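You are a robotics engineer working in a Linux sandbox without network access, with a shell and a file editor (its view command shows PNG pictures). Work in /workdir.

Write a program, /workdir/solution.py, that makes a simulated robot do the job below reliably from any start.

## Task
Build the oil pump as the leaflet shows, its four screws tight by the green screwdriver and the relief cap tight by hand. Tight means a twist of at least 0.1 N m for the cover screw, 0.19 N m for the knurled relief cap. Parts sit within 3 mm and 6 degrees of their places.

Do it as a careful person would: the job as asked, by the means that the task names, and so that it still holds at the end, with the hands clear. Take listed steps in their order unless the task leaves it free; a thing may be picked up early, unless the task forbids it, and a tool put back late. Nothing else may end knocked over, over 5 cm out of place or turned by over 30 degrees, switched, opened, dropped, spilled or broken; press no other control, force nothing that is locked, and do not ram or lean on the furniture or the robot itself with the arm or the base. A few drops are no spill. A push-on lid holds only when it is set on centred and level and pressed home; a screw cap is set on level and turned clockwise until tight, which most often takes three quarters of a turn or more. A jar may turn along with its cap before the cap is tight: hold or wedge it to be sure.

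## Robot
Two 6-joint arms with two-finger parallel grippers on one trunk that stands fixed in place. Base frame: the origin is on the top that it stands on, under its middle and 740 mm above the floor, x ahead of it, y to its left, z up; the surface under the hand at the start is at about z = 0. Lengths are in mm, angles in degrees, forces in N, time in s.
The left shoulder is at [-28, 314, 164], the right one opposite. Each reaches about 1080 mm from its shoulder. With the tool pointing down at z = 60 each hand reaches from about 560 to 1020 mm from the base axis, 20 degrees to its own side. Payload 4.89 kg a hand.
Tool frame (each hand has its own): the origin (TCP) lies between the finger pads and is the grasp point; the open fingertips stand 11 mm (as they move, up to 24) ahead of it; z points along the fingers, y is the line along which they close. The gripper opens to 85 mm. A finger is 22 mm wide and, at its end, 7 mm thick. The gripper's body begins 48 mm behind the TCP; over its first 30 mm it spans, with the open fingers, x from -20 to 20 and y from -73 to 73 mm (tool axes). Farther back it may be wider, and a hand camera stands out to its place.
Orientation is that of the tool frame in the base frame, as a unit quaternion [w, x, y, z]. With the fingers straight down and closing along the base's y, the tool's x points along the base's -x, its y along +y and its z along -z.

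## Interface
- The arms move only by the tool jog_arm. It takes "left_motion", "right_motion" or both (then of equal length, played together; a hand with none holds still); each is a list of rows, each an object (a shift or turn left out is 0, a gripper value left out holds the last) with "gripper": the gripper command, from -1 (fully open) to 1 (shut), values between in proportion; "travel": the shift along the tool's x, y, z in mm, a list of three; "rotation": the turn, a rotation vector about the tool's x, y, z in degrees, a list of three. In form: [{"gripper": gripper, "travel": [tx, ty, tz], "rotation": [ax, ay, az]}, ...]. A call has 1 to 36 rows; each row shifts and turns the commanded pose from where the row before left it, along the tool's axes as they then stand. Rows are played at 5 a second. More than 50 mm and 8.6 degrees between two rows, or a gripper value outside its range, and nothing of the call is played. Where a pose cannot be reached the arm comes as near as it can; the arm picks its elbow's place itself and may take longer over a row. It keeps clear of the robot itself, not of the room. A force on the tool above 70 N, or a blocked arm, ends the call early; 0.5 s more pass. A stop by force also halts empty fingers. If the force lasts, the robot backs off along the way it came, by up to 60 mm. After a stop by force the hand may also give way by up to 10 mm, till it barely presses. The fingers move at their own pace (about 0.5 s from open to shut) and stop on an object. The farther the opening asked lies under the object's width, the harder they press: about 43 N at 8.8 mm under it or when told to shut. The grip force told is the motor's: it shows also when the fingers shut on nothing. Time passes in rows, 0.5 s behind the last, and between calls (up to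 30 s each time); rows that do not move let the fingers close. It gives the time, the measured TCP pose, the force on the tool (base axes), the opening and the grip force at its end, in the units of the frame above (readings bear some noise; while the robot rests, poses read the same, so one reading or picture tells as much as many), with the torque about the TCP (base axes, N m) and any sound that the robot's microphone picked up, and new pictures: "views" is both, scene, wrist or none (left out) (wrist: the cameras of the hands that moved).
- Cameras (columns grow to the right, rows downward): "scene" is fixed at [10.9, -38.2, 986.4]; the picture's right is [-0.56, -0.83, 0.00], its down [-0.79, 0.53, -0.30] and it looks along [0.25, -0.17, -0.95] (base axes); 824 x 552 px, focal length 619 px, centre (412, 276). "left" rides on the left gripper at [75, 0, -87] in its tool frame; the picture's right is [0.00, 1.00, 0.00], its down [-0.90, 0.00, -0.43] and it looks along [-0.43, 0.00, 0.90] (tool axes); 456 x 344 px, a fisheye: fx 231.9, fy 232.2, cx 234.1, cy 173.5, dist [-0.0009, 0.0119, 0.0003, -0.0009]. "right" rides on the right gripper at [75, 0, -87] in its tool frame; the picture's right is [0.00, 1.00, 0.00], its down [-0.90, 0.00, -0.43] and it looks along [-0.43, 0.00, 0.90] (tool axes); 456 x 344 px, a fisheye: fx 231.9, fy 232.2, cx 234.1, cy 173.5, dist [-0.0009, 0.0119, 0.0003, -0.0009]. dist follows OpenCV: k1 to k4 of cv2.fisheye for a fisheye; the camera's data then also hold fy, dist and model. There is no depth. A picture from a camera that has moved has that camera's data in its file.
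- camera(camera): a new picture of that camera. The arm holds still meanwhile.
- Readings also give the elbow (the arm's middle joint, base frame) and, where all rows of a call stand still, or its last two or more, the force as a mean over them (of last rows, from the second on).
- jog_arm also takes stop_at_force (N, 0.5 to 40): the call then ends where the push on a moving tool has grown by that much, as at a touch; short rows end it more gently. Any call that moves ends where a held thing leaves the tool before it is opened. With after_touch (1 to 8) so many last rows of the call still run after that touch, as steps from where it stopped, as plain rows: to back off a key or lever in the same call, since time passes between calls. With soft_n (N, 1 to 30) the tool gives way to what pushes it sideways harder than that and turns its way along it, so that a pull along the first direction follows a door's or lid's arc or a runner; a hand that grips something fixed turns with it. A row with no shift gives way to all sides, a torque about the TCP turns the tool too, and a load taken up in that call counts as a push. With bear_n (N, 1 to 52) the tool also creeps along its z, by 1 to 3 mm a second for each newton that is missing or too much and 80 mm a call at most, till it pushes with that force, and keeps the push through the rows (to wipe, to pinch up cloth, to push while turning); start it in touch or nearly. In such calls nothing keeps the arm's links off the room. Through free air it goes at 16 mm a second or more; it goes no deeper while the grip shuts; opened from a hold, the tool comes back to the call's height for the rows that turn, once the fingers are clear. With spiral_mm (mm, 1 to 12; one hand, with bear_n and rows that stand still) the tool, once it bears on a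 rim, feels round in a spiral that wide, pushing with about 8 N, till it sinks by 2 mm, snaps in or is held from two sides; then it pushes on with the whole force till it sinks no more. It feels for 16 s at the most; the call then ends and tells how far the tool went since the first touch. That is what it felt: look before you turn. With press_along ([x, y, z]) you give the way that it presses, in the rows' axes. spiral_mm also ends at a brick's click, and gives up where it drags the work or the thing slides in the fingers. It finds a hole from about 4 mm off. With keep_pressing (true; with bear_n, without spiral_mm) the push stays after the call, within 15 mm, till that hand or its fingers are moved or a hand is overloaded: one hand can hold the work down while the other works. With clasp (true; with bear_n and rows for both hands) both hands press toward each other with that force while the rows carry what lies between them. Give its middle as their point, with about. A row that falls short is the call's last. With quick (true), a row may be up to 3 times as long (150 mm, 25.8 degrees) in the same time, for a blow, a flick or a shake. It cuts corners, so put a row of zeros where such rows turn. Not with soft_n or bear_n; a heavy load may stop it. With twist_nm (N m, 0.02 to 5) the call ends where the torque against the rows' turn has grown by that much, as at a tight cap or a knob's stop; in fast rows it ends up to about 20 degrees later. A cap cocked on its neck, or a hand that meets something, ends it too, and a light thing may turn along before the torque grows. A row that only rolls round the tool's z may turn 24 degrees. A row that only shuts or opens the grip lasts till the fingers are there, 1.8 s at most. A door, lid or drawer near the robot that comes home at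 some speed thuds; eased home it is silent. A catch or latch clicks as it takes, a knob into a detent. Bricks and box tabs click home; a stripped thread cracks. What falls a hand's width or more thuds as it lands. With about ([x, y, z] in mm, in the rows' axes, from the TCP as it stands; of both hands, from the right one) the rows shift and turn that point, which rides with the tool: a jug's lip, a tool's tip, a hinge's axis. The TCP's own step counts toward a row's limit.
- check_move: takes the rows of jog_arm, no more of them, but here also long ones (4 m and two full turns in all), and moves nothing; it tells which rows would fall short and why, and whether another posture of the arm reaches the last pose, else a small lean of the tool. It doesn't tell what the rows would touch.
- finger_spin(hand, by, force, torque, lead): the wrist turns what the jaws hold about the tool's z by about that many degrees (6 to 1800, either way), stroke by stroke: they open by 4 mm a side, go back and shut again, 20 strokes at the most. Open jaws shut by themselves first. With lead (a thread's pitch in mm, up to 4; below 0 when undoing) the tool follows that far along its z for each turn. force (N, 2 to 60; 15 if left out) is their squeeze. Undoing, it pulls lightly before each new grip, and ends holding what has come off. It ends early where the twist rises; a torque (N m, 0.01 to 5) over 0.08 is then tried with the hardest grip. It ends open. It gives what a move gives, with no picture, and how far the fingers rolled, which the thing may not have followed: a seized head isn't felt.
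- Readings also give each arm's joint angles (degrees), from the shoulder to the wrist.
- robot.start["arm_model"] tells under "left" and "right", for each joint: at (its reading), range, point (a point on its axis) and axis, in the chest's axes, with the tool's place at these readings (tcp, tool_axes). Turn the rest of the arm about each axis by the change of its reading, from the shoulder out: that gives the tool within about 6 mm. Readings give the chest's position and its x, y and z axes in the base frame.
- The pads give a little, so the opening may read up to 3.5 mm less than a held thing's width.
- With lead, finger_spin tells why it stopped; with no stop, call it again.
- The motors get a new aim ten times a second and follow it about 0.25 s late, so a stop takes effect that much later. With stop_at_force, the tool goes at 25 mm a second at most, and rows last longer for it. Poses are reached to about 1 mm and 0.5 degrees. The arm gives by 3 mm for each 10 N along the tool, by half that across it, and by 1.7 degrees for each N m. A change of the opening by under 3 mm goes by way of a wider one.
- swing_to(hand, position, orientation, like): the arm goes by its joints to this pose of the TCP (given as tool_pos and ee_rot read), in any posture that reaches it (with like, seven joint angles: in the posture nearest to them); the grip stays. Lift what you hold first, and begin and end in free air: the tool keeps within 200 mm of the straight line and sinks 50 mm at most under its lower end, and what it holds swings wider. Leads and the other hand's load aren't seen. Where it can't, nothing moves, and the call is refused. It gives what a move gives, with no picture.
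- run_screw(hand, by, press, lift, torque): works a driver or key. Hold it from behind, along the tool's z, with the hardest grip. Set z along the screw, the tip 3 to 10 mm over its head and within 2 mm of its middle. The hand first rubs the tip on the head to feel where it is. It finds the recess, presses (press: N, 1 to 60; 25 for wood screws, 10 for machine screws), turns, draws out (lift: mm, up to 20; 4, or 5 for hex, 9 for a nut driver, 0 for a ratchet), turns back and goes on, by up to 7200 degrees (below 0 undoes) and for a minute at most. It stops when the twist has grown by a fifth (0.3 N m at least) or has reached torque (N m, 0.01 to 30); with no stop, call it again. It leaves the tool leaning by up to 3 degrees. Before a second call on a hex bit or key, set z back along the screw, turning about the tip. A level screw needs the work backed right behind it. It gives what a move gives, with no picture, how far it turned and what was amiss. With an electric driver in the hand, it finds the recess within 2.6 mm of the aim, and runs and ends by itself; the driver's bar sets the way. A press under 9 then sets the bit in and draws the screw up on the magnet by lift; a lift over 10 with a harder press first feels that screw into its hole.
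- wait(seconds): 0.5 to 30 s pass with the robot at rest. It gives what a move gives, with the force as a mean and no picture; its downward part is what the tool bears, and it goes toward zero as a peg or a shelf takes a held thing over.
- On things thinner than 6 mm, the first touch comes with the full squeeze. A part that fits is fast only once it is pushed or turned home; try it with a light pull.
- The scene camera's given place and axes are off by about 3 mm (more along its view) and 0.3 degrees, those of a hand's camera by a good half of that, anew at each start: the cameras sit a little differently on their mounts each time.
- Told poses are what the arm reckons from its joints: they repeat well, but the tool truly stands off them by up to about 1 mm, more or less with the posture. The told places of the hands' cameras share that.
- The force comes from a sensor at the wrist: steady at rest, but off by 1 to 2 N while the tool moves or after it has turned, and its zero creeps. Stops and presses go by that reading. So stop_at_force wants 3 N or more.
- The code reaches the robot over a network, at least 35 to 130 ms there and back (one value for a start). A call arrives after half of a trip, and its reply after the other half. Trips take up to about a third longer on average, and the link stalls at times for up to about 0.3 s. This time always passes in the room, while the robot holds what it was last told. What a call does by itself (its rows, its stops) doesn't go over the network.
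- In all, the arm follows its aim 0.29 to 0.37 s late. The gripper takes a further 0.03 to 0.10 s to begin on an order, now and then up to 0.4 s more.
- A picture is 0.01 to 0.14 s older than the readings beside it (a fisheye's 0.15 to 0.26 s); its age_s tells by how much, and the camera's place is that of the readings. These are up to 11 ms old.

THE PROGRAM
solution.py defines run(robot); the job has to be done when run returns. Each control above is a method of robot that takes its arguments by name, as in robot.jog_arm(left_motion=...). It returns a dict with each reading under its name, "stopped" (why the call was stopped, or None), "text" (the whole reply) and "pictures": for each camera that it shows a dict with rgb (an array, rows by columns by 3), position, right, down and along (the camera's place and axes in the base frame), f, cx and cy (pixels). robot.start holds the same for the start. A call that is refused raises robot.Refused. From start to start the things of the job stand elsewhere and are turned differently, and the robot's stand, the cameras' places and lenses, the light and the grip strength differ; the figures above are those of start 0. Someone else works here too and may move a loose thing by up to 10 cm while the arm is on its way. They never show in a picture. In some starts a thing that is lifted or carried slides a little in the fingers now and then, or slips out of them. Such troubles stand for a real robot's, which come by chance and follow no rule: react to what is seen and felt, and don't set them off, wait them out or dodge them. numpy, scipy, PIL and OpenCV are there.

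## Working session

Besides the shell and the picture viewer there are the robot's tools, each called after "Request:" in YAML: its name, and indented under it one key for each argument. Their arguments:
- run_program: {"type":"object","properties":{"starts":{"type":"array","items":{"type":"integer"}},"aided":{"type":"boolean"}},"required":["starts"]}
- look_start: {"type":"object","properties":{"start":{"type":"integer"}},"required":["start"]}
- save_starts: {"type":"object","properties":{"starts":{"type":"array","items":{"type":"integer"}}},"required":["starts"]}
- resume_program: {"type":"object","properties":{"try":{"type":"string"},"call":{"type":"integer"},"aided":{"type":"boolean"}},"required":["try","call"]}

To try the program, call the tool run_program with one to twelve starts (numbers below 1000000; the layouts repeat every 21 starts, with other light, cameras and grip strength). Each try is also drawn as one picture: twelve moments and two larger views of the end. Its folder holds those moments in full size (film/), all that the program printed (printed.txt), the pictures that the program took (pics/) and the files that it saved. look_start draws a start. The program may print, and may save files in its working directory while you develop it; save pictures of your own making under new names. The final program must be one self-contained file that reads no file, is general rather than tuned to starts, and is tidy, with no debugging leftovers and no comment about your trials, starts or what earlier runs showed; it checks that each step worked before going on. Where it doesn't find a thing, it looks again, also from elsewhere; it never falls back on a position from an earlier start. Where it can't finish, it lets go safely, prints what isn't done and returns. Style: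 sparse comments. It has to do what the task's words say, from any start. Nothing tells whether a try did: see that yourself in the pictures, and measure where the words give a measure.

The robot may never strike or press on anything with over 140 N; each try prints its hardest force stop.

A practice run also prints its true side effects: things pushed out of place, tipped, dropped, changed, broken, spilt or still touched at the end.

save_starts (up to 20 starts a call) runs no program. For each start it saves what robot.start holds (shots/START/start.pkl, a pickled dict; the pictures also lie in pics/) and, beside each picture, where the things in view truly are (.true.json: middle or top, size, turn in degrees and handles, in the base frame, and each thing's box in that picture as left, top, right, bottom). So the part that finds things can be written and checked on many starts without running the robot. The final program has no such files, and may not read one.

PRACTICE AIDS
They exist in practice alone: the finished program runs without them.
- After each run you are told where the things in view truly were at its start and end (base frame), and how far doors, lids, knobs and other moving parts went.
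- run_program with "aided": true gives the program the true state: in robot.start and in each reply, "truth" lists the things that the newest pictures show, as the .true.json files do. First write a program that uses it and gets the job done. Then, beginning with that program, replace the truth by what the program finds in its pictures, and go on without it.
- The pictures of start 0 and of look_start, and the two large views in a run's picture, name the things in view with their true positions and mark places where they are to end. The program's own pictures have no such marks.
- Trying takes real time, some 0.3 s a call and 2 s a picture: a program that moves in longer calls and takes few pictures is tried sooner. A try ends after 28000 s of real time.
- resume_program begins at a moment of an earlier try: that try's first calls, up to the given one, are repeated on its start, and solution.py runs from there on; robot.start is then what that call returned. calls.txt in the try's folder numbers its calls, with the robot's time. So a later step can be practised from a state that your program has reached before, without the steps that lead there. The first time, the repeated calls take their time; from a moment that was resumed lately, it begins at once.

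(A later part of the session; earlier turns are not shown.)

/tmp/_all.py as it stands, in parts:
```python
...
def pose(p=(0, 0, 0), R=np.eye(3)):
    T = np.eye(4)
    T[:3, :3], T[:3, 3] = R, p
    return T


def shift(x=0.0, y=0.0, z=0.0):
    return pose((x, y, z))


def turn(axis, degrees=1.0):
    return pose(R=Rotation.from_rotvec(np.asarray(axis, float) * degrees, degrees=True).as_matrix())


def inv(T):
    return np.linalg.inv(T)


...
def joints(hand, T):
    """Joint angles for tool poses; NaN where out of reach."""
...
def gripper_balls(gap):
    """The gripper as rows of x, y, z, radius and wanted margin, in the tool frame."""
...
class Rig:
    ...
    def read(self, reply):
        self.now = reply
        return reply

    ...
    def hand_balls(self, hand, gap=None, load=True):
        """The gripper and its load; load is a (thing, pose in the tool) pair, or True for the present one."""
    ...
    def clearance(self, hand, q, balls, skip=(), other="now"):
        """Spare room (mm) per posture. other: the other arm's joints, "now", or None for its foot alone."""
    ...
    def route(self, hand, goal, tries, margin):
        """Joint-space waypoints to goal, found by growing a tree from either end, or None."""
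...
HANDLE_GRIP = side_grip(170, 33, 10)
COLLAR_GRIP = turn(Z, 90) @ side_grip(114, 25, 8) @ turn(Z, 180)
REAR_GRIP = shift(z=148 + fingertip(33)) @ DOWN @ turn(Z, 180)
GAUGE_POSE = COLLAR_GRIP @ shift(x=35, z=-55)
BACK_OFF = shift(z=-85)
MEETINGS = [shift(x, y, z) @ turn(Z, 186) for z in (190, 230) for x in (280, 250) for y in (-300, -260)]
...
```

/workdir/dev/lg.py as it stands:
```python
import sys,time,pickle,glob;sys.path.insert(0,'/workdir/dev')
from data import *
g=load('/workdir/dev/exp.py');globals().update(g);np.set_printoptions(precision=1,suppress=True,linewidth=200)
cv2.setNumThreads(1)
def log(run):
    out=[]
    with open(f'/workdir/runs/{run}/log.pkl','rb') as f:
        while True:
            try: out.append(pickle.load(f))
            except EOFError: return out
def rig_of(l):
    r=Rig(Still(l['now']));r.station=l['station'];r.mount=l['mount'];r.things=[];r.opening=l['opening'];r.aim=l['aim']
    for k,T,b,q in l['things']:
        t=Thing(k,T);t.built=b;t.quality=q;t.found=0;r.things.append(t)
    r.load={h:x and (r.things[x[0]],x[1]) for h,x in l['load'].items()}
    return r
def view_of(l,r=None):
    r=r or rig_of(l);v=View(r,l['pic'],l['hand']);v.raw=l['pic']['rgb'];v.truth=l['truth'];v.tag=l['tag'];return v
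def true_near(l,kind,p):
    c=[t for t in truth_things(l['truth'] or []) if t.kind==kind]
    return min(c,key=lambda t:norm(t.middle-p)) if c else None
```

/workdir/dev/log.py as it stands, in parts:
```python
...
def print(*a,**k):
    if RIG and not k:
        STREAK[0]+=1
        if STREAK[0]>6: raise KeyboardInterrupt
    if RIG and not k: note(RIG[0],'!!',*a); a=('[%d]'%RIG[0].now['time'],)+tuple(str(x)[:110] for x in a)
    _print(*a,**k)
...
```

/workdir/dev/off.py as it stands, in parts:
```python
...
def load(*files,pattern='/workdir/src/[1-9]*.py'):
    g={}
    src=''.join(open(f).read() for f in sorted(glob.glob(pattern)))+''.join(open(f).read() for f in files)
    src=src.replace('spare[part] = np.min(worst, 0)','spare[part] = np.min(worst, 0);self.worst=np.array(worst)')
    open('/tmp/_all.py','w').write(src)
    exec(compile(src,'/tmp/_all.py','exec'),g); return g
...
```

```bash
cd /workdir; export OMP_NUM_THREADS=1; cat > /tmp/t39.py <<'E'
exec(open('/workdir/dev/lg.py').read())
L=log('031_start39')
l=L[-1]
r=rig_of(l)
d=r.load['right'][0]
M=MEETINGS[6]
def setq(r,h,T,gap):
    q=joints(h,T)[0]
    r.now=dict(r.now)
    r.now[h+'_joint angles']=list(np.insert(q,2,0)); r.now[h+'_tool_pos']=list(T[:3,3]); x,y,z,w=Rotation.from_matrix(T[:3,:3]).as_quat(); r.now[h+'_ee_rot']=[w,x,y,z]; r.now[h+'_finger_gap']=gap
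setq(r,'left',M@COLLAR_GRIP,24.6); r.load={'left':(d,inv(COLLAR_GRIP)),'right':None}
setq(r,'right',M@REAR_GRIP@BACK_OFF,60)
goal=joints('right',M@HANDLE_GRIP@BACK_OFF)[0]
print(r.q('right'),goal)
for q in (r.q('right'),goal):
    print(r.clearance('right',q,r.hand_balls('right')),r.worst[:,0])
for s in range(4):
    t=time.time();p=r.route('right',goal,133,14);print(p and np.array(p),time.time()-t)
    t=time.time();p=r.route('right',goal,400,6);print(p and np.array(p),time.time()-t)
print([(t.kind,t.middle) for t in r.things])
E
python3 /tmp/t39.py; sed -n 1,30p runs/031_start39/trace.txt | cut -c1-200
```

```text
[ -4.3 -35.3  91.5  56.3  90.  -10.3] [ 2.3 20.3 78.8  9.2 93.7  0. ]
[26.3] [365.7  92.7 349.1  75.9 259.2 283.7 293.2 236.2 120.5  26.3]
[-10.7] [ 145.3   15.   346.2   29.8  267.3  236.2  387.8 1215.4   51.8  -10.7]
[[ -4.3 -35.3  91.5  56.3  90.  -10.3]
 [  2.3  20.3  78.8   9.2  93.7   0. ]] 0.05230283737182617
[[ -4.3 -35.3  91.5  56.3  90.  -10.3]
 [  2.3  20.3  78.8   9.2  93.7   0. ]] 0.04847073554992676
[[ -4.3 -35.3  91.5  56.3  90.  -10.3]
 [  2.3  20.3  78.8   9.2  93.7   0. ]] 0.05893707275390625
[[ -4.3 -35.3  91.5  56.3  90.  -10.3]
 [  2.3  20.3  78.8   9.2  93.7   0. ]] 0.05724954605102539
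[[ -4.3 -35.3  91.5  56.3  90.  -10.3]
 [  2.3  20.3  78.8   9.2  93.7   0. ]] 0.05709218978881836
[[ -4.3 -35.3  91.5  56.3  90.  -10.3]
 [  2.3  20.3  78.8   9.2  93.7   0. ]] 0.059929609298706055
[[ -4.3 -35.3  91.5  56.3  90.  -10.3]
 [  2.3  20.3  78.8   9.2  93.7   0. ]] 0.05919027328491211
[[ -4.3 -35.3  91.5  56.3  90.  -10.3]
 [  2.3  20.3  78.8   9.2  93.7   0. ]] 0.05904102325439453
[('trunk', array([-8.,  0., 56.])), ('pole', array([-33.9,   8. , 566.1])), ('base', array([ 244.7, -459.2,   25.2])), ('gear rack', array([ 240.6, -256.2,    7.2])), ('pin rack', array([ 240.7, -666.2,   10.2])), ('neighbour', array([270.3, 339.5,  65.1])), ('leaflet', array([ 586.4, -462.1,   96.6])), ('leaflet', array([615.6,  88.9,  96.5])), ('driver', array([ 247.1, -300. ,  331.7])), ('dowel', array([ 250.7, -481.2,   36.2])), ('dowel', array([ 250.6, -391.2,   36.2])), ('screw', array([ 230.7, -479.2,   46.5])), ('housing', array([ 250.7, -436.2,   36.2])), ('idler', array([ 250.7, -452.2,   42.2])), ('drive', array([ 250.6, -420.2,   50.2])), ('spring', array([ 198.7, -771. ,   13. ])), ('piston', array([ 322.8, -638.2,    6.9])), ('screw', array([ 270.7, -479.2,   46.5])), ('screw', array([ 230.6, -393.2,   46.5])), ('screw', array([ 270.6, -393.2,   46.5])), ('cover', array([ 250.7, -436.2,   51.2])), ('cap', array([ 369.1, -498.8,   19. ])), ('bush', array([ 250.6, -420.2,   56.2])), ('bush', array([ 250.7, -452.2,   56.2]))]
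[228 p38 c127] survey [ 250.7 -436.2   -0.8] extra {} missing {} real 480
[228 p38 c127] TAKE dowel [ -40.2 -211.    24.5] tilt 0 right cost 2.1 w8/24 pitch 12 to [ 0.  45.  16.5] 0
[271 p39 c133]   there True true-belief [-0.4 -0.6  1.3] tilt 0
[276 p39 c136]   gap 8.2 off [ 0.3  0.  -0. ]
[282 p40 c141]   hover dowel gap 8.2 true-belief [ 0.1 -0.6  1.3] tilt 0
[282 p40 c141]   station [-0.3 -0.4  0. ]
[292 p40 c144]   sink [-0.9 44.1 16.1] row 14: touch
[315 p40 c152]   sink tool [-0.1 44.5 80.9] row 14: touch
[317 p40 c154]   proud dowel -1.0
[317 p40 c154] DONE dowel
[317 p40 c154] TAKE dowel [ -40.3 -173.3   24.5] tilt 0 right cost 1.9 w8/24 pitch 11 to [  0.  -45.   16.5] 0
[332 p41 c160]   there True true-belief [-0.4 -0.5  1.3] tilt 0
[338 p41 c163]   gap 8.2 off [0.  0.  0.5]
[344 p42 c168]   hover dowel gap 8.2 true-belief [0.7 0.1 1. ] tilt 0
[344 p42 c168]   station [ 0.   0.1 -0. ]
[351 p42 c171]   sink [ -0.5 -45.4  27.1] row 7: touch
[353 p42 c172]   bear (11,) {} [ -0.1 -45.6  24.4] 
[367 p42 c173]   bear (11,) {'spiral_mm': 3} [ -0.6 -46.2  15.3] the right tool went since the first touch: [-1.2, -1.5, -0.8]; row 5: it sank and bears again, or is held from two sides
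[368 p42 c174]   sink [ -0.6 -46.2  15.2] 
[379 p42 c181]   sink tool [ -7.6 -44.6  83. ] row 13: touch
[381 p42 c183]   proud dowel -0.2
[381 p42 c183] DONE dowel
[381 p42 c183] TAKE housing [145.6 276.5   9.8] tilt 0 left cost 1.6 w58/74 pitch 0 to [ 0.  0. 28.] 0
[391 p43 c188]   there True true-belief [-0.3 -1.4  0. ] tilt 0
[398 p43 c191]   gap 58.1 off [0.1 0.  0.7]
[411 p44 c198]   hover housing gap 58.1 true-belief [ 0.  -0.7  0.3] tilt 0
[411 p44 c198]   station [-0.1 -0.4 -0. ]
[422 p44 c201]   sink [-0.7 -1.  28.3] 
[433 p44 c208]   sink tool [ 0.   0.1 67.1] row 15: touch
[435 p44 c210]   proud housing -0.2
```

```bash
cd /workdir; export OMP_NUM_THREADS=1; cat > /tmp/t39.py <<'E'
exec(open('/workdir/dev/lg.py').read())
def setq(r,h,T,gap):
    q=joints(h,T)[0]
    r.now=dict(r.now)
    r.now[h+'_joint angles']=list(np.insert(q,2,0)); r.now[h+'_tool_pos']=list(T[:3,3]); x,y,z,w=Rotation.from_matrix(T[:3,:3]).as_quat(); r.now[h+'_ee_rot']=[w,x,y,z]; r.now[h+'_finger_gap']=gap
    return np.isfinite(q).all()
for run in ('031_start39','031_start35','029_start16','031_start22','031_start23','031_start29'):
  L=log(run)
  l=[l for l in L if l['tag']=='sight_driver'][-1]
  r=rig_of(l)
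  d=[t for t in r.things if t.kind=='driver'][0]
  r.things.remove(d)
  print(run,r.station[:3,3])
  res=[]
  for x,y,z,a in itertools.product((250,260,270,280),(-340,-300,-260),(190,230),(178,186,194)):
    M=shift(x,y,z)@turn(Z,a)
    out=[]
    for holder,HG,gap,mover,Gs,op in (('left',COLLAR_GRIP,25,'right',(HANDLE_GRIP@BACK_OFF,REAR_GRIP@BACK_OFF),60),('right',HANDLE_GRIP,33,'left',(COLLAR_GRIP@BACK_OFF,),52),('right',REAR_GRIP,33,'left',(COLLAR_GRIP@BACK_OFF,GAUGE_POSE),85)):
        if not setq(r,holder,M@HG,gap): out.append(-99);continue
        r.load={holder:(d,inv(HG)),mover:None}
        out.append(r.clearance(holder,r.q(holder),r.hand_balls(holder),other=None)[0])
        for G in Gs:
            out.append(r.clearance(mover,joints(mover,M@G),gripper_balls(op))[0])
    res.append((min(out),(x,y,z,a),np.array(out)))
  res.sort(key=lambda t:-t[0])
  for x in res[:5]:print('  ',x)
  for x in res:
      if x[1][3]==186 and x[1][0] in(250,280) and x[1][1]>-310: print('     cur',x)
E
python3 /tmp/t39.py
```

```text
031_start39 [ 250.7 -436.2   -0.8]
   (np.float64(13.22475564762027), (250, -260, 230, 178), array([92.8, 13.2, 26.3, 50.6, 15.1, 82.6, 48. , 14.9]))
   (np.float64(10.575609132168225), (250, -260, 230, 186), array([92.8, 10.6, 26.3, 42.1, 15.1, 82.6, 48. , 18. ]))
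   (np.float64(4.960037328366241), (260, -260, 230, 186), array([92.8,  5. , 26.3, 41.6, 15.1, 82.6, 48. , 16.2]))
   (np.float64(3.394055390267283), (260, -260, 230, 194), array([92.8,  3.4, 26.3, 32.7, 15.1, 82.6, 48. , 24.9]))
   (np.float64(3.2247564783336315), (260, -260, 230, 178), array([92.8,  3.2, 26.3, 50.3, 15.1, 82.6, 48. , 14.9]))
     cur (np.float64(10.575609132168225), (250, -260, 230, 186), array([92.8, 10.6, 26.3, 42.1, 15.1, 82.6, 48. , 18. ]))
     cur (np.float64(-10.80560768060083), (250, -300, 230, 186), array([ 92.8, -10.8,  26.3,  30.8,  15.1,  82.6,  48. ,  24.9]))
     cur (np.float64(-15.021439393550224), (280, -300, 190, 186), array([ 39.3, -15. ,  26.3,  35.2,  11. ,  82.6,  11. , -14.5]))
     cur (np.float64(-15.02383350388817), (280, -300, 230, 186), array([ 92.8, -15. ,  26.3,  29.9,  15.1,  82.6,  48. ,  25.1]))
     cur (np.float64(-15.039961010207378), (280, -260, 230, 186), array([ 92.8, -15. ,  26.3,  40.5,  15.1,  82.6,  48. ,  14.9]))
     cur (np.float64(-15.141904930393565), (250, -300, 190, 186), array([ 32.1,  -0.2,  26.3,  36.4,  15.1,  82.6,  16.6, -15.1]))
     cur (np.float64(-18.1555852092852), (250, -260, 190, 186), array([ 20.2,  15. ,  26.3,  47.2,  11. ,  82.6,  11. , -18.2]))
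     cur (np.float64(-25.100858229981696), (280, -260, 190, 186), array([ 23.4, -15. ,  26.3,  45.3,   9.9,  82.6,   9.9, -25.1]))
031_start35 [ 250.3 -586.3   -0.2]
   (np.float64(14.741503747309594), (250, -260, 190, 186), array([16.9, 14.7, 26.3, 47.2, 15.1, 82.6, 48. , 16.1]))
   (np.float64(12.978359098532337), (250, -260, 230, 178), array([92. , 13. , 26.3, 50.6, 15.1, 82.6, 48. , 46.6]))
   (np.float64(12.193370125284972), (250, -260, 190, 178), array([12.2, 13. , 26.3, 55.4, 15.1, 82.6, 48. , 16.1]))
   (np.float64(11.387087211178482), (250, -260, 190, 194), array([29. , 11.4, 26.3, 38.7, 15.1, 82.6, 48. , 16.1]))
   (np.float64(10.575609132168225), (250, -260, 230, 186), array([92. , 10.6, 26.3, 42.1, 15.1, 82.6, 48. , 46.6]))
     cur (np.float64(14.741503747309594), (250, -260, 190, 186), array([16.9, 14.7, 26.3, 47.2, 15.1, 82.6, 48. , 16.1]))
     cur (np.float64(10.575609132168225), (250, -260, 230, 186), array([92. , 10.6, 26.3, 42.1, 15.1, 82.6, 48. , 46.6]))
     cur (np.float64(-0.17005275649570706), (250, -300, 190, 186), array([ 9.4, -0.2, 26.3, 36.4, 15.1, 82.6, 44.2,  1.5]))
     cur (np.float64(-10.80560768060083), (250, -300, 230, 186), array([ 92. , -10.8,  26.3,  30.8,  15.1,  82.6,  48. ,  29.1]))
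     cur (np.float64(-15.258495999929778), (280, -260, 190, 186), array([ 12.1, -15.3,  26.3,  45.3,  15.1,  82.6,  48. ,  16.1]))
     cur (np.float64(-15.25976132087385), (280, -260, 230, 186), array([ 92. , -15.3,  26.3,  40.5,  15.1,  82.6,  48. ,  46.6]))
     cur (np.float64(-15.2635318812803), (280, -300, 190, 186), array([  9.1, -15.3,  26.3,  35.2,  15.1,  82.6,  36.8,  -8.7]))
     cur (np.float64(-15.264797202224258), (280, -300, 230, 186), array([ 92. , -15.3,  26.3,  29.9,  15.1,  82.6,  48. ,  22.7]))
029_start16 [ 250.5 -487.5   -0.5]
   (np.float64(13.204912684204487), (250, -260, 230, 178), array([92.5, 13.2, 26.3, 50.6, 15.1, 82.6, 48. , 14.5]))
   (np.float64(10.575609132168225), (250, -260, 230, 186), array([92.5, 10.6, 26.3, 42.1, 15.1, 82.6, 48. , 15.3]))
   (np.float64(4.970309838474691), (260, -260, 230, 186), array([92.5,  5. , 26.3, 41.6, 15.1, 82.6, 48. , 14.5]))
   (np.float64(3.346044176425835), (260, -260, 230, 194), array([92.5,  3.3, 26.3, 32.7, 15.1, 82.6, 48. , 26.1]))
   (np.float64(3.21181125413743), (250, -260, 230, 194), array([92.5,  3.2, 26.3, 33.5, 15.1, 82.6, 48. , 27.6]))
     cur (np.float64(10.575609132168225), (250, -260, 230, 186), array([92.5, 10.6, 26.3, 42.1, 15.1, 82.6, 48. , 15.3]))
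     cur (np.float64(-10.80560768060083), (250, -300, 230, 186), array([ 92.5, -10.8,  26.3,  30.8,  15.1,  82.6,  48. ,  16.2]))
     cur (np.float64(-15.029689755928075), (280, -260, 230, 186), array([ 92.5, -15. ,  26.3,  40.5,  15.1,  82.6,  48. ,  14.5]))
     cur (np.float64(-15.037524505713918), (280, -300, 230, 186), array([ 92.5, -15. ,  26.3,  29.9,  15.1,  82.6,  48. ,  14.5]))
     cur (np.float64(-21.68816983402422), (250, -300, 190, 186), array([ 19.7,  -0.2,  26.3,  36.4,  10.6,  82.6,  10.6, -21.7]))
     cur (np.float64(-23.582785282193846), (250, -260, 190, 186), array([ 12.3,  15. ,  26.3,  47.2,  15.1,  82.6,  15.4, -23.6]))
     cur (np.float64(-25.461720634751146), (280, -260, 190, 186), array([  9.6, -15. ,  26.3,  45.3,  10.2,  82.6,  10.2, -25.5]))
     cur (np.float64(-25.466897525525127), (280, -300, 190, 186), array([ 21.3, -15. ,  26.3,  35.2,   9.5,  82.6,   9.5, -25.5]))
031_start22 [ 300.8 -187.6   -0.3]
   (np.float64(15.066769857685589), (280, -260, 190, 194), array([88.1, 15.8, 26.3, 36.2, 15.1, 63.7, 48. , 26.4]))
   (np.float64(15.066769857685241), (270, -260, 190, 194), array([89.9, 15.8, 26.3, 37.1, 15.1, 61.6, 48. , 29. ]))
   (np.float64(15.066769857685077), (280, -300, 190, 178), array([92.2, 15.8, 26.3, 43.8, 15.1, 82.6, 48. , 46.6]))
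   (np.float64(15.066769857685028), (260, -260, 190, 186), array([81.5, 15.8, 26.3, 46.6, 15.1, 59.3, 48. , 19.5]))
   (np.float64(15.066769857685028), (270, -260, 230, 178), array([92.2, 15.8, 26.3, 50. , 15.1, 62.8, 48. , 46.6]))
     cur (np.float64(15.066769857685), (280, -260, 190, 186), array([80.7, 15.8, 26.3, 45.3, 15.1, 63.7, 48. , 18.8]))
     cur (np.float64(15.0667698576848), (250, -260, 190, 186), array([82.5, 15.8, 26.3, 47.2, 15.1, 56.7, 48. , 20.6]))
     cur (np.float64(14.446241179901804), (280, -260, 230, 186), array([92.2, 14.4, 26.3, 40.5, 15.1, 64.8, 48. , 46.6]))
     cur (np.float64(10.575609132168225), (250, -260, 230, 186), array([92.2, 10.6, 26.3, 42.1, 15.1, 58.1, 48. , 46.6]))
     cur (np.float64(9.019966275181531), (280, -300, 190, 186), array([92.2,  9. , 26.3, 35.2, 15.1, 82.6, 48. , 43. ]))
     cur (np.float64(0.1305687540577054), (280, -300, 230, 186), array([92.2,  0.1, 26.3, 29.9, 15.1, 82.6, 48. , 46.6]))
     cur (np.float64(-0.17005275649570706), (250, -300, 190, 186), array([92.2, -0.2, 26.3, 36.4, 15.1, 82.6, 48. , 46.1]))
     cur (np.float64(-10.80560768060083), (250, -300, 230, 186), array([ 92.2, -10.8,  26.3,  30.8,  15.1,  82.6,  48. ,  46.6]))
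031_start23 [ 299.8 -488.    -0.7]
   (np.float64(15.066769857684978), (250, -260, 230, 178), array([92.6, 15.2, 26.3, 50.6, 15.1, 82.6, 48. , 16.6]))
   (np.float64(15.020267534649847), (260, -260, 230, 178), array([92.6, 15.8, 26.3, 50.3, 15.1, 82.6, 48. , 15. ]))
   (np.float64(14.668402625120478), (270, -260, 230, 178), array([92.6, 15.8, 26.3, 50. , 15.1, 82.6, 48. , 14.7]))
   (np.float64(14.667133717508847), (280, -260, 230, 178), array([92.6, 15.8, 26.3, 49.7, 15.1, 82.6, 48. , 14.7]))
   (np.float64(14.446241179901804), (280, -260, 230, 186), array([92.6, 14.4, 26.3, 40.5, 15.1, 82.6, 48. , 20.7]))
     cur (np.float64(14.446241179901804), (280, -260, 230, 186), array([92.6, 14.4, 26.3, 40.5, 15.1, 82.6, 48. , 20.7]))
     cur (np.float64(10.575609132168225), (250, -260, 230, 186), array([92.6, 10.6, 26.3, 42.1, 15.1, 82.6, 48. , 33.2]))
     cur (np.float64(0.1305687540577054), (280, -300, 230, 186), array([92.6,  0.1, 26.3, 29.9, 15.1, 82.6, 48. , 22. ]))
     cur (np.float64(0.058449378025350995), (250, -260, 190, 186), array([19.7, 15.8, 26.3, 47.2, 15.1, 82.6, 41.1,  0.1]))
     cur (np.float64(-10.80560768060083), (250, -300, 230, 186), array([ 92.6, -10.8,  26.3,  30.8,  15.1,  82.6,  48. ,  24.7]))
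     cur (np.float64(-12.714282488696426), (280, -260, 190, 186), array([ 18.2,  15.8,  26.3,  45.3,  15.1,  82.6,  23.4, -12.7]))
     cur (np.float64(-15.260722174476754), (250, -300, 190, 186), array([ 19.7,  -0.2,  26.3,  36.4,  15.1,  82.6,  26.6, -15.3]))
     cur (np.float64(-15.332329482570742), (280, -300, 190, 186), array([ 19.7,   9. ,  26.3,  35.2,  15.1,  82.6,  16.9, -15.3]))
031_start29 [ 299.6 -587.2   -0.6]
   (np.float64(15.066769857685589), (280, -260, 190, 194), array([41.6, 15.8, 26.3, 36.2, 15.1, 82.6, 48. , 16.6]))
   (np.float64(15.066769857685241), (270, -260, 190, 194), array([45.2, 15.8, 26.3, 37.1, 15.1, 82.6, 48. , 16.7]))
   (np.float64(15.066769857685028), (260, -260, 190, 186), array([34.5, 15.8, 26.3, 46.6, 15.1, 82.6, 48. , 16.6]))
   (np.float64(15.066769857685028), (270, -260, 230, 178), array([92.6, 15.8, 26.3, 50. , 15.1, 82.6, 48. , 46.6]))
   (np.float64(15.066769857685), (280, -260, 190, 186), array([24.5, 15.8, 26.3, 45.3, 15.1, 82.6, 48. , 16.6]))
     cur (np.float64(15.066769857685), (280, -260, 190, 186), array([24.5, 15.8, 26.3, 45.3, 15.1, 82.6, 48. , 16.6]))
     cur (np.float64(15.0667698576848), (250, -260, 190, 186), array([40.5, 15.8, 26.3, 47.2, 15.1, 82.6, 48. , 16.7]))
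     cur (np.float64(14.446241179901804), (280, -260, 230, 186), array([92.6, 14.4, 26.3, 40.5, 15.1, 82.6, 48. , 46.6]))
     cur (np.float64(10.575609132168225), (250, -260, 230, 186), array([92.6, 10.6, 26.3, 42.1, 15.1, 82.6, 48. , 46.6]))
     cur (np.float64(9.019966275181531), (280, -300, 190, 186), array([14.4,  9. , 26.3, 35.2, 15.1, 82.6, 48. , 13.2]))
     cur (np.float64(0.1305687540577054), (280, -300, 230, 186), array([92.6,  0.1, 26.3, 29.9, 15.1, 82.6, 48. , 37.5]))
     cur (np.float64(-0.17005275649570706), (250, -300, 190, 186), array([25.4, -0.2, 26.3, 36.4, 15.1, 82.6, 48. , 16.7]))
     cur (np.float64(-10.80560768060083), (250, -300, 230, 186), array([ 92.6, -10.8,  26.3,  30.8,  15.1,  82.6,  48. ,  46.6]))
```

```bash
cd /workdir; cut -c1-220 runs/031_start31/trace.txt | grep -vE "there|station|hover|sighted" | sed -n 1,200p
```

```text
[206 p35 c118] survey [ 300.8 -187.5   -0.8] extra {} missing {} real 501
[206 p35 c118] TAKE dowel [ -39.7 -172.8   24.5] tilt 0 left cost 1.1 w8/24 pitch 0 to [ 0.  45.  16.5] 0
[255 p36 c127]   gap 8.1 off [0.3 0.  0. ]
[270 p37 c135]   sink [-0.3 45.6 15.3] 
[280 p37 c142]   sink tool [ 0.5 44.6 81.5] row 14: touch
[282 p37 c144]   proud dowel -0.4
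[282 p37 c144] DONE dowel
[282 p37 c144] TAKE dowel [ -39.7 -211.3   24.5] tilt 0 left cost 0.9 w8/24 pitch 0 to [  0.  -45.   16.5] 0
[293 p38 c152]   gap 8.1 off [-0.9  0.  -0.2]
[307 p39 c160]   sink [  0.1 -44.8  15.9] 
[317 p39 c167]   sink tool [  0.5 -45.4  81.3] row 14: touch
[319 p39 c169]   proud dowel -0.6
[319 p39 c169] DONE dowel
[319 p39 c169] TAKE housing [ 70.3 -83.4  15.8] tilt 0 right cost 2.0 w58/74 pitch 0 to [ 0.  0. 28.] 0
[360 p43 c191] searched [ 70.5 -84.5  15.8] 45 [('housing', [71.0, -87.0, 10.0], 0, 0.83)]
[360 p43 c191] !! setback: the fingers did not shut on the housing
[364 p43 c193] TAKE housing [ 70.6 -87.    9.8] tilt 0 left cost 4.6 w58/74 pitch 0 to [ 0.  0. 28.] 0
[386 p44 c202]   gap 58.0 off [-0.5  0.  -0.4]
[402 p45 c210]   sink [ 0.3 -0.5 28.8] row 29: touch
[412 p45 c217]   sink tool [-0.1  0.4 67.7] row 13: touch
[414 p45 c219]   proud housing 0.3
[414 p45 c219] DONE housing
[414 p45 c219] TAKE drive [118.2 211.3  34.3] tilt 0 right cost 0.5 w12/28 pitch 0 to [ 0.  16.  17.5] 0
[432 p46 c228]   gap 12.0 off [ 0.4  0.  -0.4]
[447 p47 c236]   sink [-0.3 16.5 17.8] row 19: touch
[458 p47 c243]   sink tool [  0.2  15.5 108.6] row 14: touch
[460 p47 c245]   proud drive -0.5
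[460 p47 c245] DONE drive
[460 p47 c245] TAKE idler [-212.2  121.8   26.3] tilt 0 left cost 1.0 w12/28 pitch 0 to [  0.  -16.   17.5] 0
[474 p48 c253]   gap 12.0 off [ 0.7  0.  -0.3]
[491 p49 c262]   sink [ -0.2 -15.7  35.2] row 6: touch
[495 p49 c265]   sink [  0.3 -16.   35.2] row 7: touch
[502 p49 c268]   sink [ -0.3 -16.1  17.9] row 20: touch
[513 p49 c275]   sink tool [  0.4 -15.6  92.7] row 15: touch
[515 p49 c277]   proud idler -0.4
[515 p49 c277] DONE idler
[515 p49 c277] TAKE cover [109.7  66.3   6.8] tilt 0 right cost 1.4 w58/74 pitch 0 to [ 0.  0. 46.] 0
[534 p50 c286]   gap 58.0 off [ 0.4 -0.  -0.4]
[551 p51 c294]   sink [ 1.2 -0.2 47. ] row 36: touch
[561 p51 c301]   sink tool [-0.  -0.6 79.6] row 13: touch
[563 p51 c303]   proud cover 0.2
[563 p51 c303] DONE cover
[563 p51 c303] TAKE bush [-78.5 275.2  10.8] tilt 0 right cost 1.0 w25/41 pitch 0 to [ 0. 16. 47.] 0
[580 p52 c313]   gap 26.0 off [0.1 0.  0.6]
[597 p53 c321]   sink [-0.2 16.1 47.3] row 36: touch
[607 p53 c328]   sink tool [ 0.4 15.7 91.7] row 14: touch
[609 p53 c330]   proud bush 0.1
[609 p53 c330] DONE bush
[609 p53 c330] TAKE bush [ 12.2 282.2  10.8] tilt 0 right cost 1.1 w25/41 pitch 0 to [  0. -16.  47.] 0
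[621 p54 c338]   gap 25.5 off [0.8 0.  0.5]
[633 p55 c346]   sink [  0.6 -15.9  66.5] row 7: touch
[635 p55 c347]   bear (11,) {} [  0.6 -16.2  54.1] 
[636 p55 c348]   sink [  0.3 -16.2  48.1] 
[646 p55 c355]   sink tool [ -0.1 -16.5  91.9] row 13: touch
[648 p55 c357]   proud bush 0.3
[648 p55 c357] DONE bush
[648 p55 c357] TAKE screw [ 138.8 -130.    20.8] tilt 0 right cost 1.0 w11/27 pitch 0 to [20. 43. 28.] 0
[665 p56 c365]   gap 10.8 off [ 0.2  0.  -0. ]
[682 p57 c373]   sink [19.8 43.  27.9] row 30: touch
[692 p57 c380]   sink tool [20.2 42.9 92. ] row 13: touch
[694 p57 c382]   proud screw 0.2
[694 p57 c382] DONE screw
[694 p57 c382] TAKE screw [  20. -173.   24.] tilt 0 right cost 1.4 w11/27 pitch 0 to [-20. -43.  28.] 0
[711 p58 c391]   gap 10.3 off [-1.2  0.   0. ]
[726 p59 c399]   sink [-20.3 -43.1  27.4] row 30: touch
[737 p59 c406]   sink tool [-19.2 -43.1  91.9] row 13: touch
[739 p59 c408]   proud screw 0.1
[739 p59 c408] DONE screw
[739 p59 c408] TAKE screw [  23.3 -343.2   20.7] tilt 0 right cost 4.8 w11/27 pitch 24 to [-20.  43.  33.] 0
[756 p60 c416]   gap 10.8 off [ 0.1  0.  -0.6]
[773 p61 c424]   sink [-20.   43.2  32.3] 
[784 p61 c431]   sink tool [-20.1  43.2  91.8] row 14: touch
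[786 p61 c433]   proud screw -0.0
[786 p61 c433] DONE screw
[786 p61 c433] TAKE screw [ -65.1 -352.6   20.7] tilt 0 left cost 4.9 w11/27 pitch 24 to [ 20. -43.  33.] 0
[811 p62 c444]   gap 10.8 off [-0.4  0.   1.2]
[836 p63 c455]   sink [ 20.2 -42.8  31.7] 
[846 p63 c462]   sink tool [ 19.9 -43.1  91.9] row 13: touch
[848 p63 c464]   proud screw 0.1
[848 p63 c464] DONE screw
[848 p63 c464] TAKE driver [ 186.8 -191.    12.3] tilt 87 right cost 0.0 w33/50 pitch 90 to False False
[867 p64 c473]   gap 33.1 off [-0.   0.  -0.8]
[894 p65 c485]   gap 23.9 off [-0.1  0.   0.7]
[898 p65 c488] HANDED to left (array([0. , 1.2, 0.1]), array([ 0.2, -0. ,  0. ])) 23.9
[911 p65 c494]   gap 33.1 off [0.9 0.  0.8]
[915 p65 c497] HANDED to right (array([ 0.7,  0. , -0.8]), array([-0. ,  0.1, -0. ])) 33.1
[942 p70 c515] GAUGED True (array([ 0.9,  1.6, -0.5]), array([ 0.7, -0.1, -0. ]))
[948 p70 c516] SCREW [20.  43.  67.5] lean 0.0 [ 26.2 -17.2 120.3 103.1  90.  -13.8]
[956 p71 c521]   sink [20.1 42.5 67.2] row 13: touch
[1015 p71 c523]   work [18.2 40.9 69.3] lean 0.8 q6 124 gap 32.4 turned: 696.0
[1070 p71 c524]   work [18.5 40.2 67.1] lean 1.1 q6 104 gap 32.4 turned: 909.0
[1088 p71 c525]   work [20.  39.8 61.3] lean 1.5 q6 76 gap 32.4 turned: 322.0; stopped: the twist has grown
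[1090 p71 c527] TIGHT (20, 43, 0)
[1124 p76 c546] GAUGED False (array([ 3.5, -0.5, -0.1]), array([-0.3, -0.6, -0. ]))
[1135 p77 c553]   gap 24.4 off [-0.3  0.   0.7]
[1139 p77 c556] HANDED to left (array([0. , 0.6, 0.3]), array([-0.1,  0. , -0. ])) 24.4
[1148 p77 c561]   gap 32.0 off [-0.3  0.   1.1]
[1152 p77 c564] HANDED to right (array([-0.2, -0. , -1.1]), array([ 0., -0.,  0.])) 32.0
[1180 p82 c582] GAUGED True (array([-0.1,  0.6,  1.3]), array([ 0.5,  0.1, -0. ]))
[1186 p82 c583] SCREW [-20.  -43.   67.5] lean 0.0 [ 13.4 -33.  129.   96.1  90.   -6.6]
[1195 p83 c588]   sink [-20.5 -42.9  67.5] row 12: touch
[1252 p83 c590]   work [-22.  -43.8  70.7] lean 0.4 q6 139 gap 32.0 turned: 482.0
[1299 p83 c591]   work [-21.7 -43.6  68.6] lean 0.3 q6 123 gap 31.5 turned: 908.0
[1329 p83 c592]   work [-19.9 -44.6  61.4] lean 0.3 q6 20 gap 31.5 turned: 436.0; stopped: the twist has grown
[1331 p83 c594] TIGHT (-20, -43, 0)
[1364 p88 c613] GAUGED True (array([ 0.6, -0.3,  1.2]), array([-0.2,  0.1,  0. ]))
[1370 p88 c614] SCREW [-20.   43.   67.5] lean 0.0 [ 29.  -21.6 123.4 101.8  90.  -11. ]
[1378 p89 c619]   sink [-20.4  42.6  67.2] row 12: touch
[1434 p89 c621]   work [-21.8  43.   70.6] lean 0.2 q6 135 gap 31.5 turned: 482.0
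[1482 p89 c622]   work [-21.4  42.5  66.6] lean 0.5 q6 119 gap 31.5 turned: 817.0
[1528 p89 c623]   work [-22.6  42.5  57. ] lean 0.6 q6 43 gap 31.5 turned: 663.0; stopped: the twist has grown
[1530 p89 c625] TIGHT (-20, 43, 0)
[1563 p94 c644] GAUGED True (array([-1.9, -0.3,  5.3]), array([-0.5,  0.6,  0. ]))
[1569 p94 c645] SCREW [ 20.  -43.   67.5] lean 0.0 [ 11.3 -27.3 127.1  99.8  90.   -8.7]
[1577 p95 c650]   sink [ 19.9 -43.9  67.5] row 13: touch
[1616 p95 c652]   work [ 19.7 -42.1  66.6] lean 0.8 q6 136 gap 31.5 turned: 80.0; stopped: the bit has found no recess
[1618 p95 c654] !! setback: the screw is not known to be tight: the bit has found no recess
[1656 p100 c675] GAUGED False (array([-3.5, -0.7, 10.1]), array([-0.4,  1.5,  0. ]))
[1667 p101 c682]   gap 24.4 off [-0.2  0.   1.1]
[1671 p101 c685] HANDED to left (array([0. , 1.4, 0.2]), array([ 0.1, -0. ,  0. ])) 24.4
[1680 p101 c690]   gap 31.5 off [-0.   0.   1.1]
[1684 p101 c693] HANDED to right (array([-0.7, -0. , -1.1]), array([-0. ,  0.2, -0. ])) 31.5
[1711 p106 c711] GAUGED True (array([-0.5, -0.2, -1.3]), array([-0.1,  0.1,  0. ]))
[1717 p106 c712] SCREW [ 20.  -43.   67.5] lean 0.0 [ 11.4 -27.3 126.1  98.8  90.   -8.6]
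[1726 p107 c717]   sink [ 18.5 -44.2  63.6] row 17: touch
[1791 p107 c719]   work [ 23.6 -43.   70.7] lean 0.9 q6 136 gap 31.5 turned: 30.0
[1839 p107 c720]   work [ 18.9 -42.6  65.7] lean 1.1 q6 120 gap 31.5 turned: 818.0
[1892 p107 c721]   work [ 18.3 -44.3  58.1] lean 0.2 q6 3 gap 31.5 turned: 799.0; stopped: the twist has grown
[1894 p107 c723] TIGHT (20, -43, 1)
[1910 p108 c731]   gap 24.4 off [0.5 0.  0.6]
[1915 p108 c734] HANDED to left (array([ 0. ,  0.6, -0.5]), array([ 0., -0.,  0.])) 24.4
[1928 p109 c742]   gap 32.0 off [-0.   0.   0.6]
[1932 p109 c745] HANDED to right (array([ 0.6,  0. , -0. ]), array([0., 0., 0.])) 32.0
[1959 p111 c755]   sink [ 189.2 -292.9    9. ] row 12: touch
[1979 p114 c769] searched [ 187.  -191.    14.4] 62.68779785572309 [('driver', [190.0, -192.0, 13.0], 86, 0.59)]
[1979 p114 c769] RETURNED True
[1979 p114 c769] TAKE piston [  96.8 -215.7   11.8] tilt 0 right cost 0.9 w14/30 pitch 0 to [  0. -92.  43.] 0
[1997 p115 c777]   gap 14.0 off [0.3 0.  0.3]
[2010 p116 c785]   sink [ -0.3 -92.7  42.6] 
[2014 p116 c789] DONE piston
[2014 p116 c789] TAKE spring [-105.5  -82.2   13.8] tilt 0 left cost 1.1 w13/29 pitch 0 to [  0. -92.  44.] 0
[2034 p117 c798]   gap 12.4 off [0.5 0.  0.6]
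[2047 p118 c806]   sink [ -0.5 -92.   44.8] row 11: touch
[2057 p118 c813]   sink tool [  0.5 -91.9  94.7] row 14: touch
[2059 p118 c815]   proud spring 0.1
[2059 p118 c815] DONE spring
[2059 p118 c815] TAKE cap [149.1 -39.7  19.8] tilt 0 right cost 0.7 w32/48 pitch 0 to [  0.  -92.   44.5] 0
[2079 p119 c824]   gap 31.5 off [ 0.1  0.  -0.7]
[2092 p120 c832]   sink [  0.4 -92.   45.4] row 13: touch
[2102 p120 c839]   sink tool [  0.5 -92.5 106.7] row 14: touch
[2104 p120 c841]   proud cap -0.2
[2104 p120 c841] DONE cap
[2163 p120 c845]   work tool [ -0.1 -92.3  84.7] lean 0.8 q6 -13 gap 47.1 fingers rolled: 720.0; strokes: 6
[2210 p120 c846]   work tool [ -0.4 -92.6  83.4] lean 1.5 q6 -6 gap 47.1 fingers rolled: 361.0; strokes: 6; stopped: the twist at the wrist rose to the torque asked for
[2218 p120 c851]   sink tool [  0.5 -91.8 102.1] row 14: touch
[2220 p120 c853]   proud cap -0.6
[2220 p120 c853] CAP True
[2223 p120 c855] !! the pump is built
[2223 p120 c855] END real 2558
```

```bash
cd /workdir; export OMP_NUM_THREADS=1; cat > /tmp/t39b.py <<'E'
exec(open('/workdir/dev/lg.py').read())
import os
for run in sorted(os.listdir('runs')):
  if run[:3] not in('029','031','030'): continue
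  try: L=log(run)
  except Exception as e: continue
  ms=set()
  for l in L:
    if l['tag']=='sight_driver':
      for h,x in l['load'].items():
        if x:
          w,a,b,c=l['now'][h+'_ee_rot'];T=pose(l['now'][h+'_tool_pos'],Rotation.from_quat([a,b,c,w]).as_matrix())@x[1]
          ms.add(tuple((np.round(T[:3,3]/10)*10).tolist()))
  print(run,L[-1]['station'][:2,3].round(),ms)
E
python3 /tmp/t39b.py
```

```text
029_start0 [ 300. -187.] {(280.0, -300.0, 190.0)}
029_start10 [ 301. -187.] set()
029_start11 [ 301. -188.] {(280.0, -300.0, 190.0)}
029_start12 [ 301. -387.] {(280.0, -300.0, 240.0), (280.0, -300.0, 230.0)}
029_start14 [ 251. -587.] {(250.0, -300.0, 240.0), (250.0, -300.0, 230.0)}
029_start15 [ 299. -187.] {(280.0, -300.0, 190.0)}
029_start16 [ 251. -488.] {(250.0, -260.0, 230.0)}
029_start17 [ 301. -488.] {(280.0, -300.0, 230.0)}
029_start18 [ 250. -438.] {(250.0, -260.0, 230.0)}
029_start19 [ 300. -188.] {(280.0, -300.0, 190.0)}
029_start5 [ 301. -486.] {(280.0, -300.0, 240.0), (280.0, -300.0, 230.0)}
029_start9 [ 300. -187.] {(280.0, -300.0, 190.0)}
031_start22 [ 301. -188.] {(280.0, -300.0, 190.0)}
031_start23 [ 300. -488.] {(280.0, -300.0, 230.0)}
031_start24 [ 300. -187.] {(280.0, -300.0, 200.0), (280.0, -300.0, 190.0)}
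031_start25 [ 299. -488.] {(280.0, -300.0, 230.0)}
031_start27 [ 300. -186.] {(280.0, -300.0, 190.0)}
031_start28 [ 300. -188.] {(280.0, -300.0, 190.0)}
031_start29 [ 300. -587.] {(280.0, -260.0, 190.0)}
031_start31 [ 301. -187.] {(280.0, -300.0, 190.0)}
031_start34 [ 300. -188.] {(280.0, -300.0, 200.0), (280.0, -300.0, 190.0)}
031_start35 [ 250. -586.] {(250.0, -260.0, 190.0)}
031_start39 [ 251. -436.] {(250.0, -300.0, 230.0)}
031_start40 [ 299. -187.] {(280.0, -300.0, 190.0)}
```

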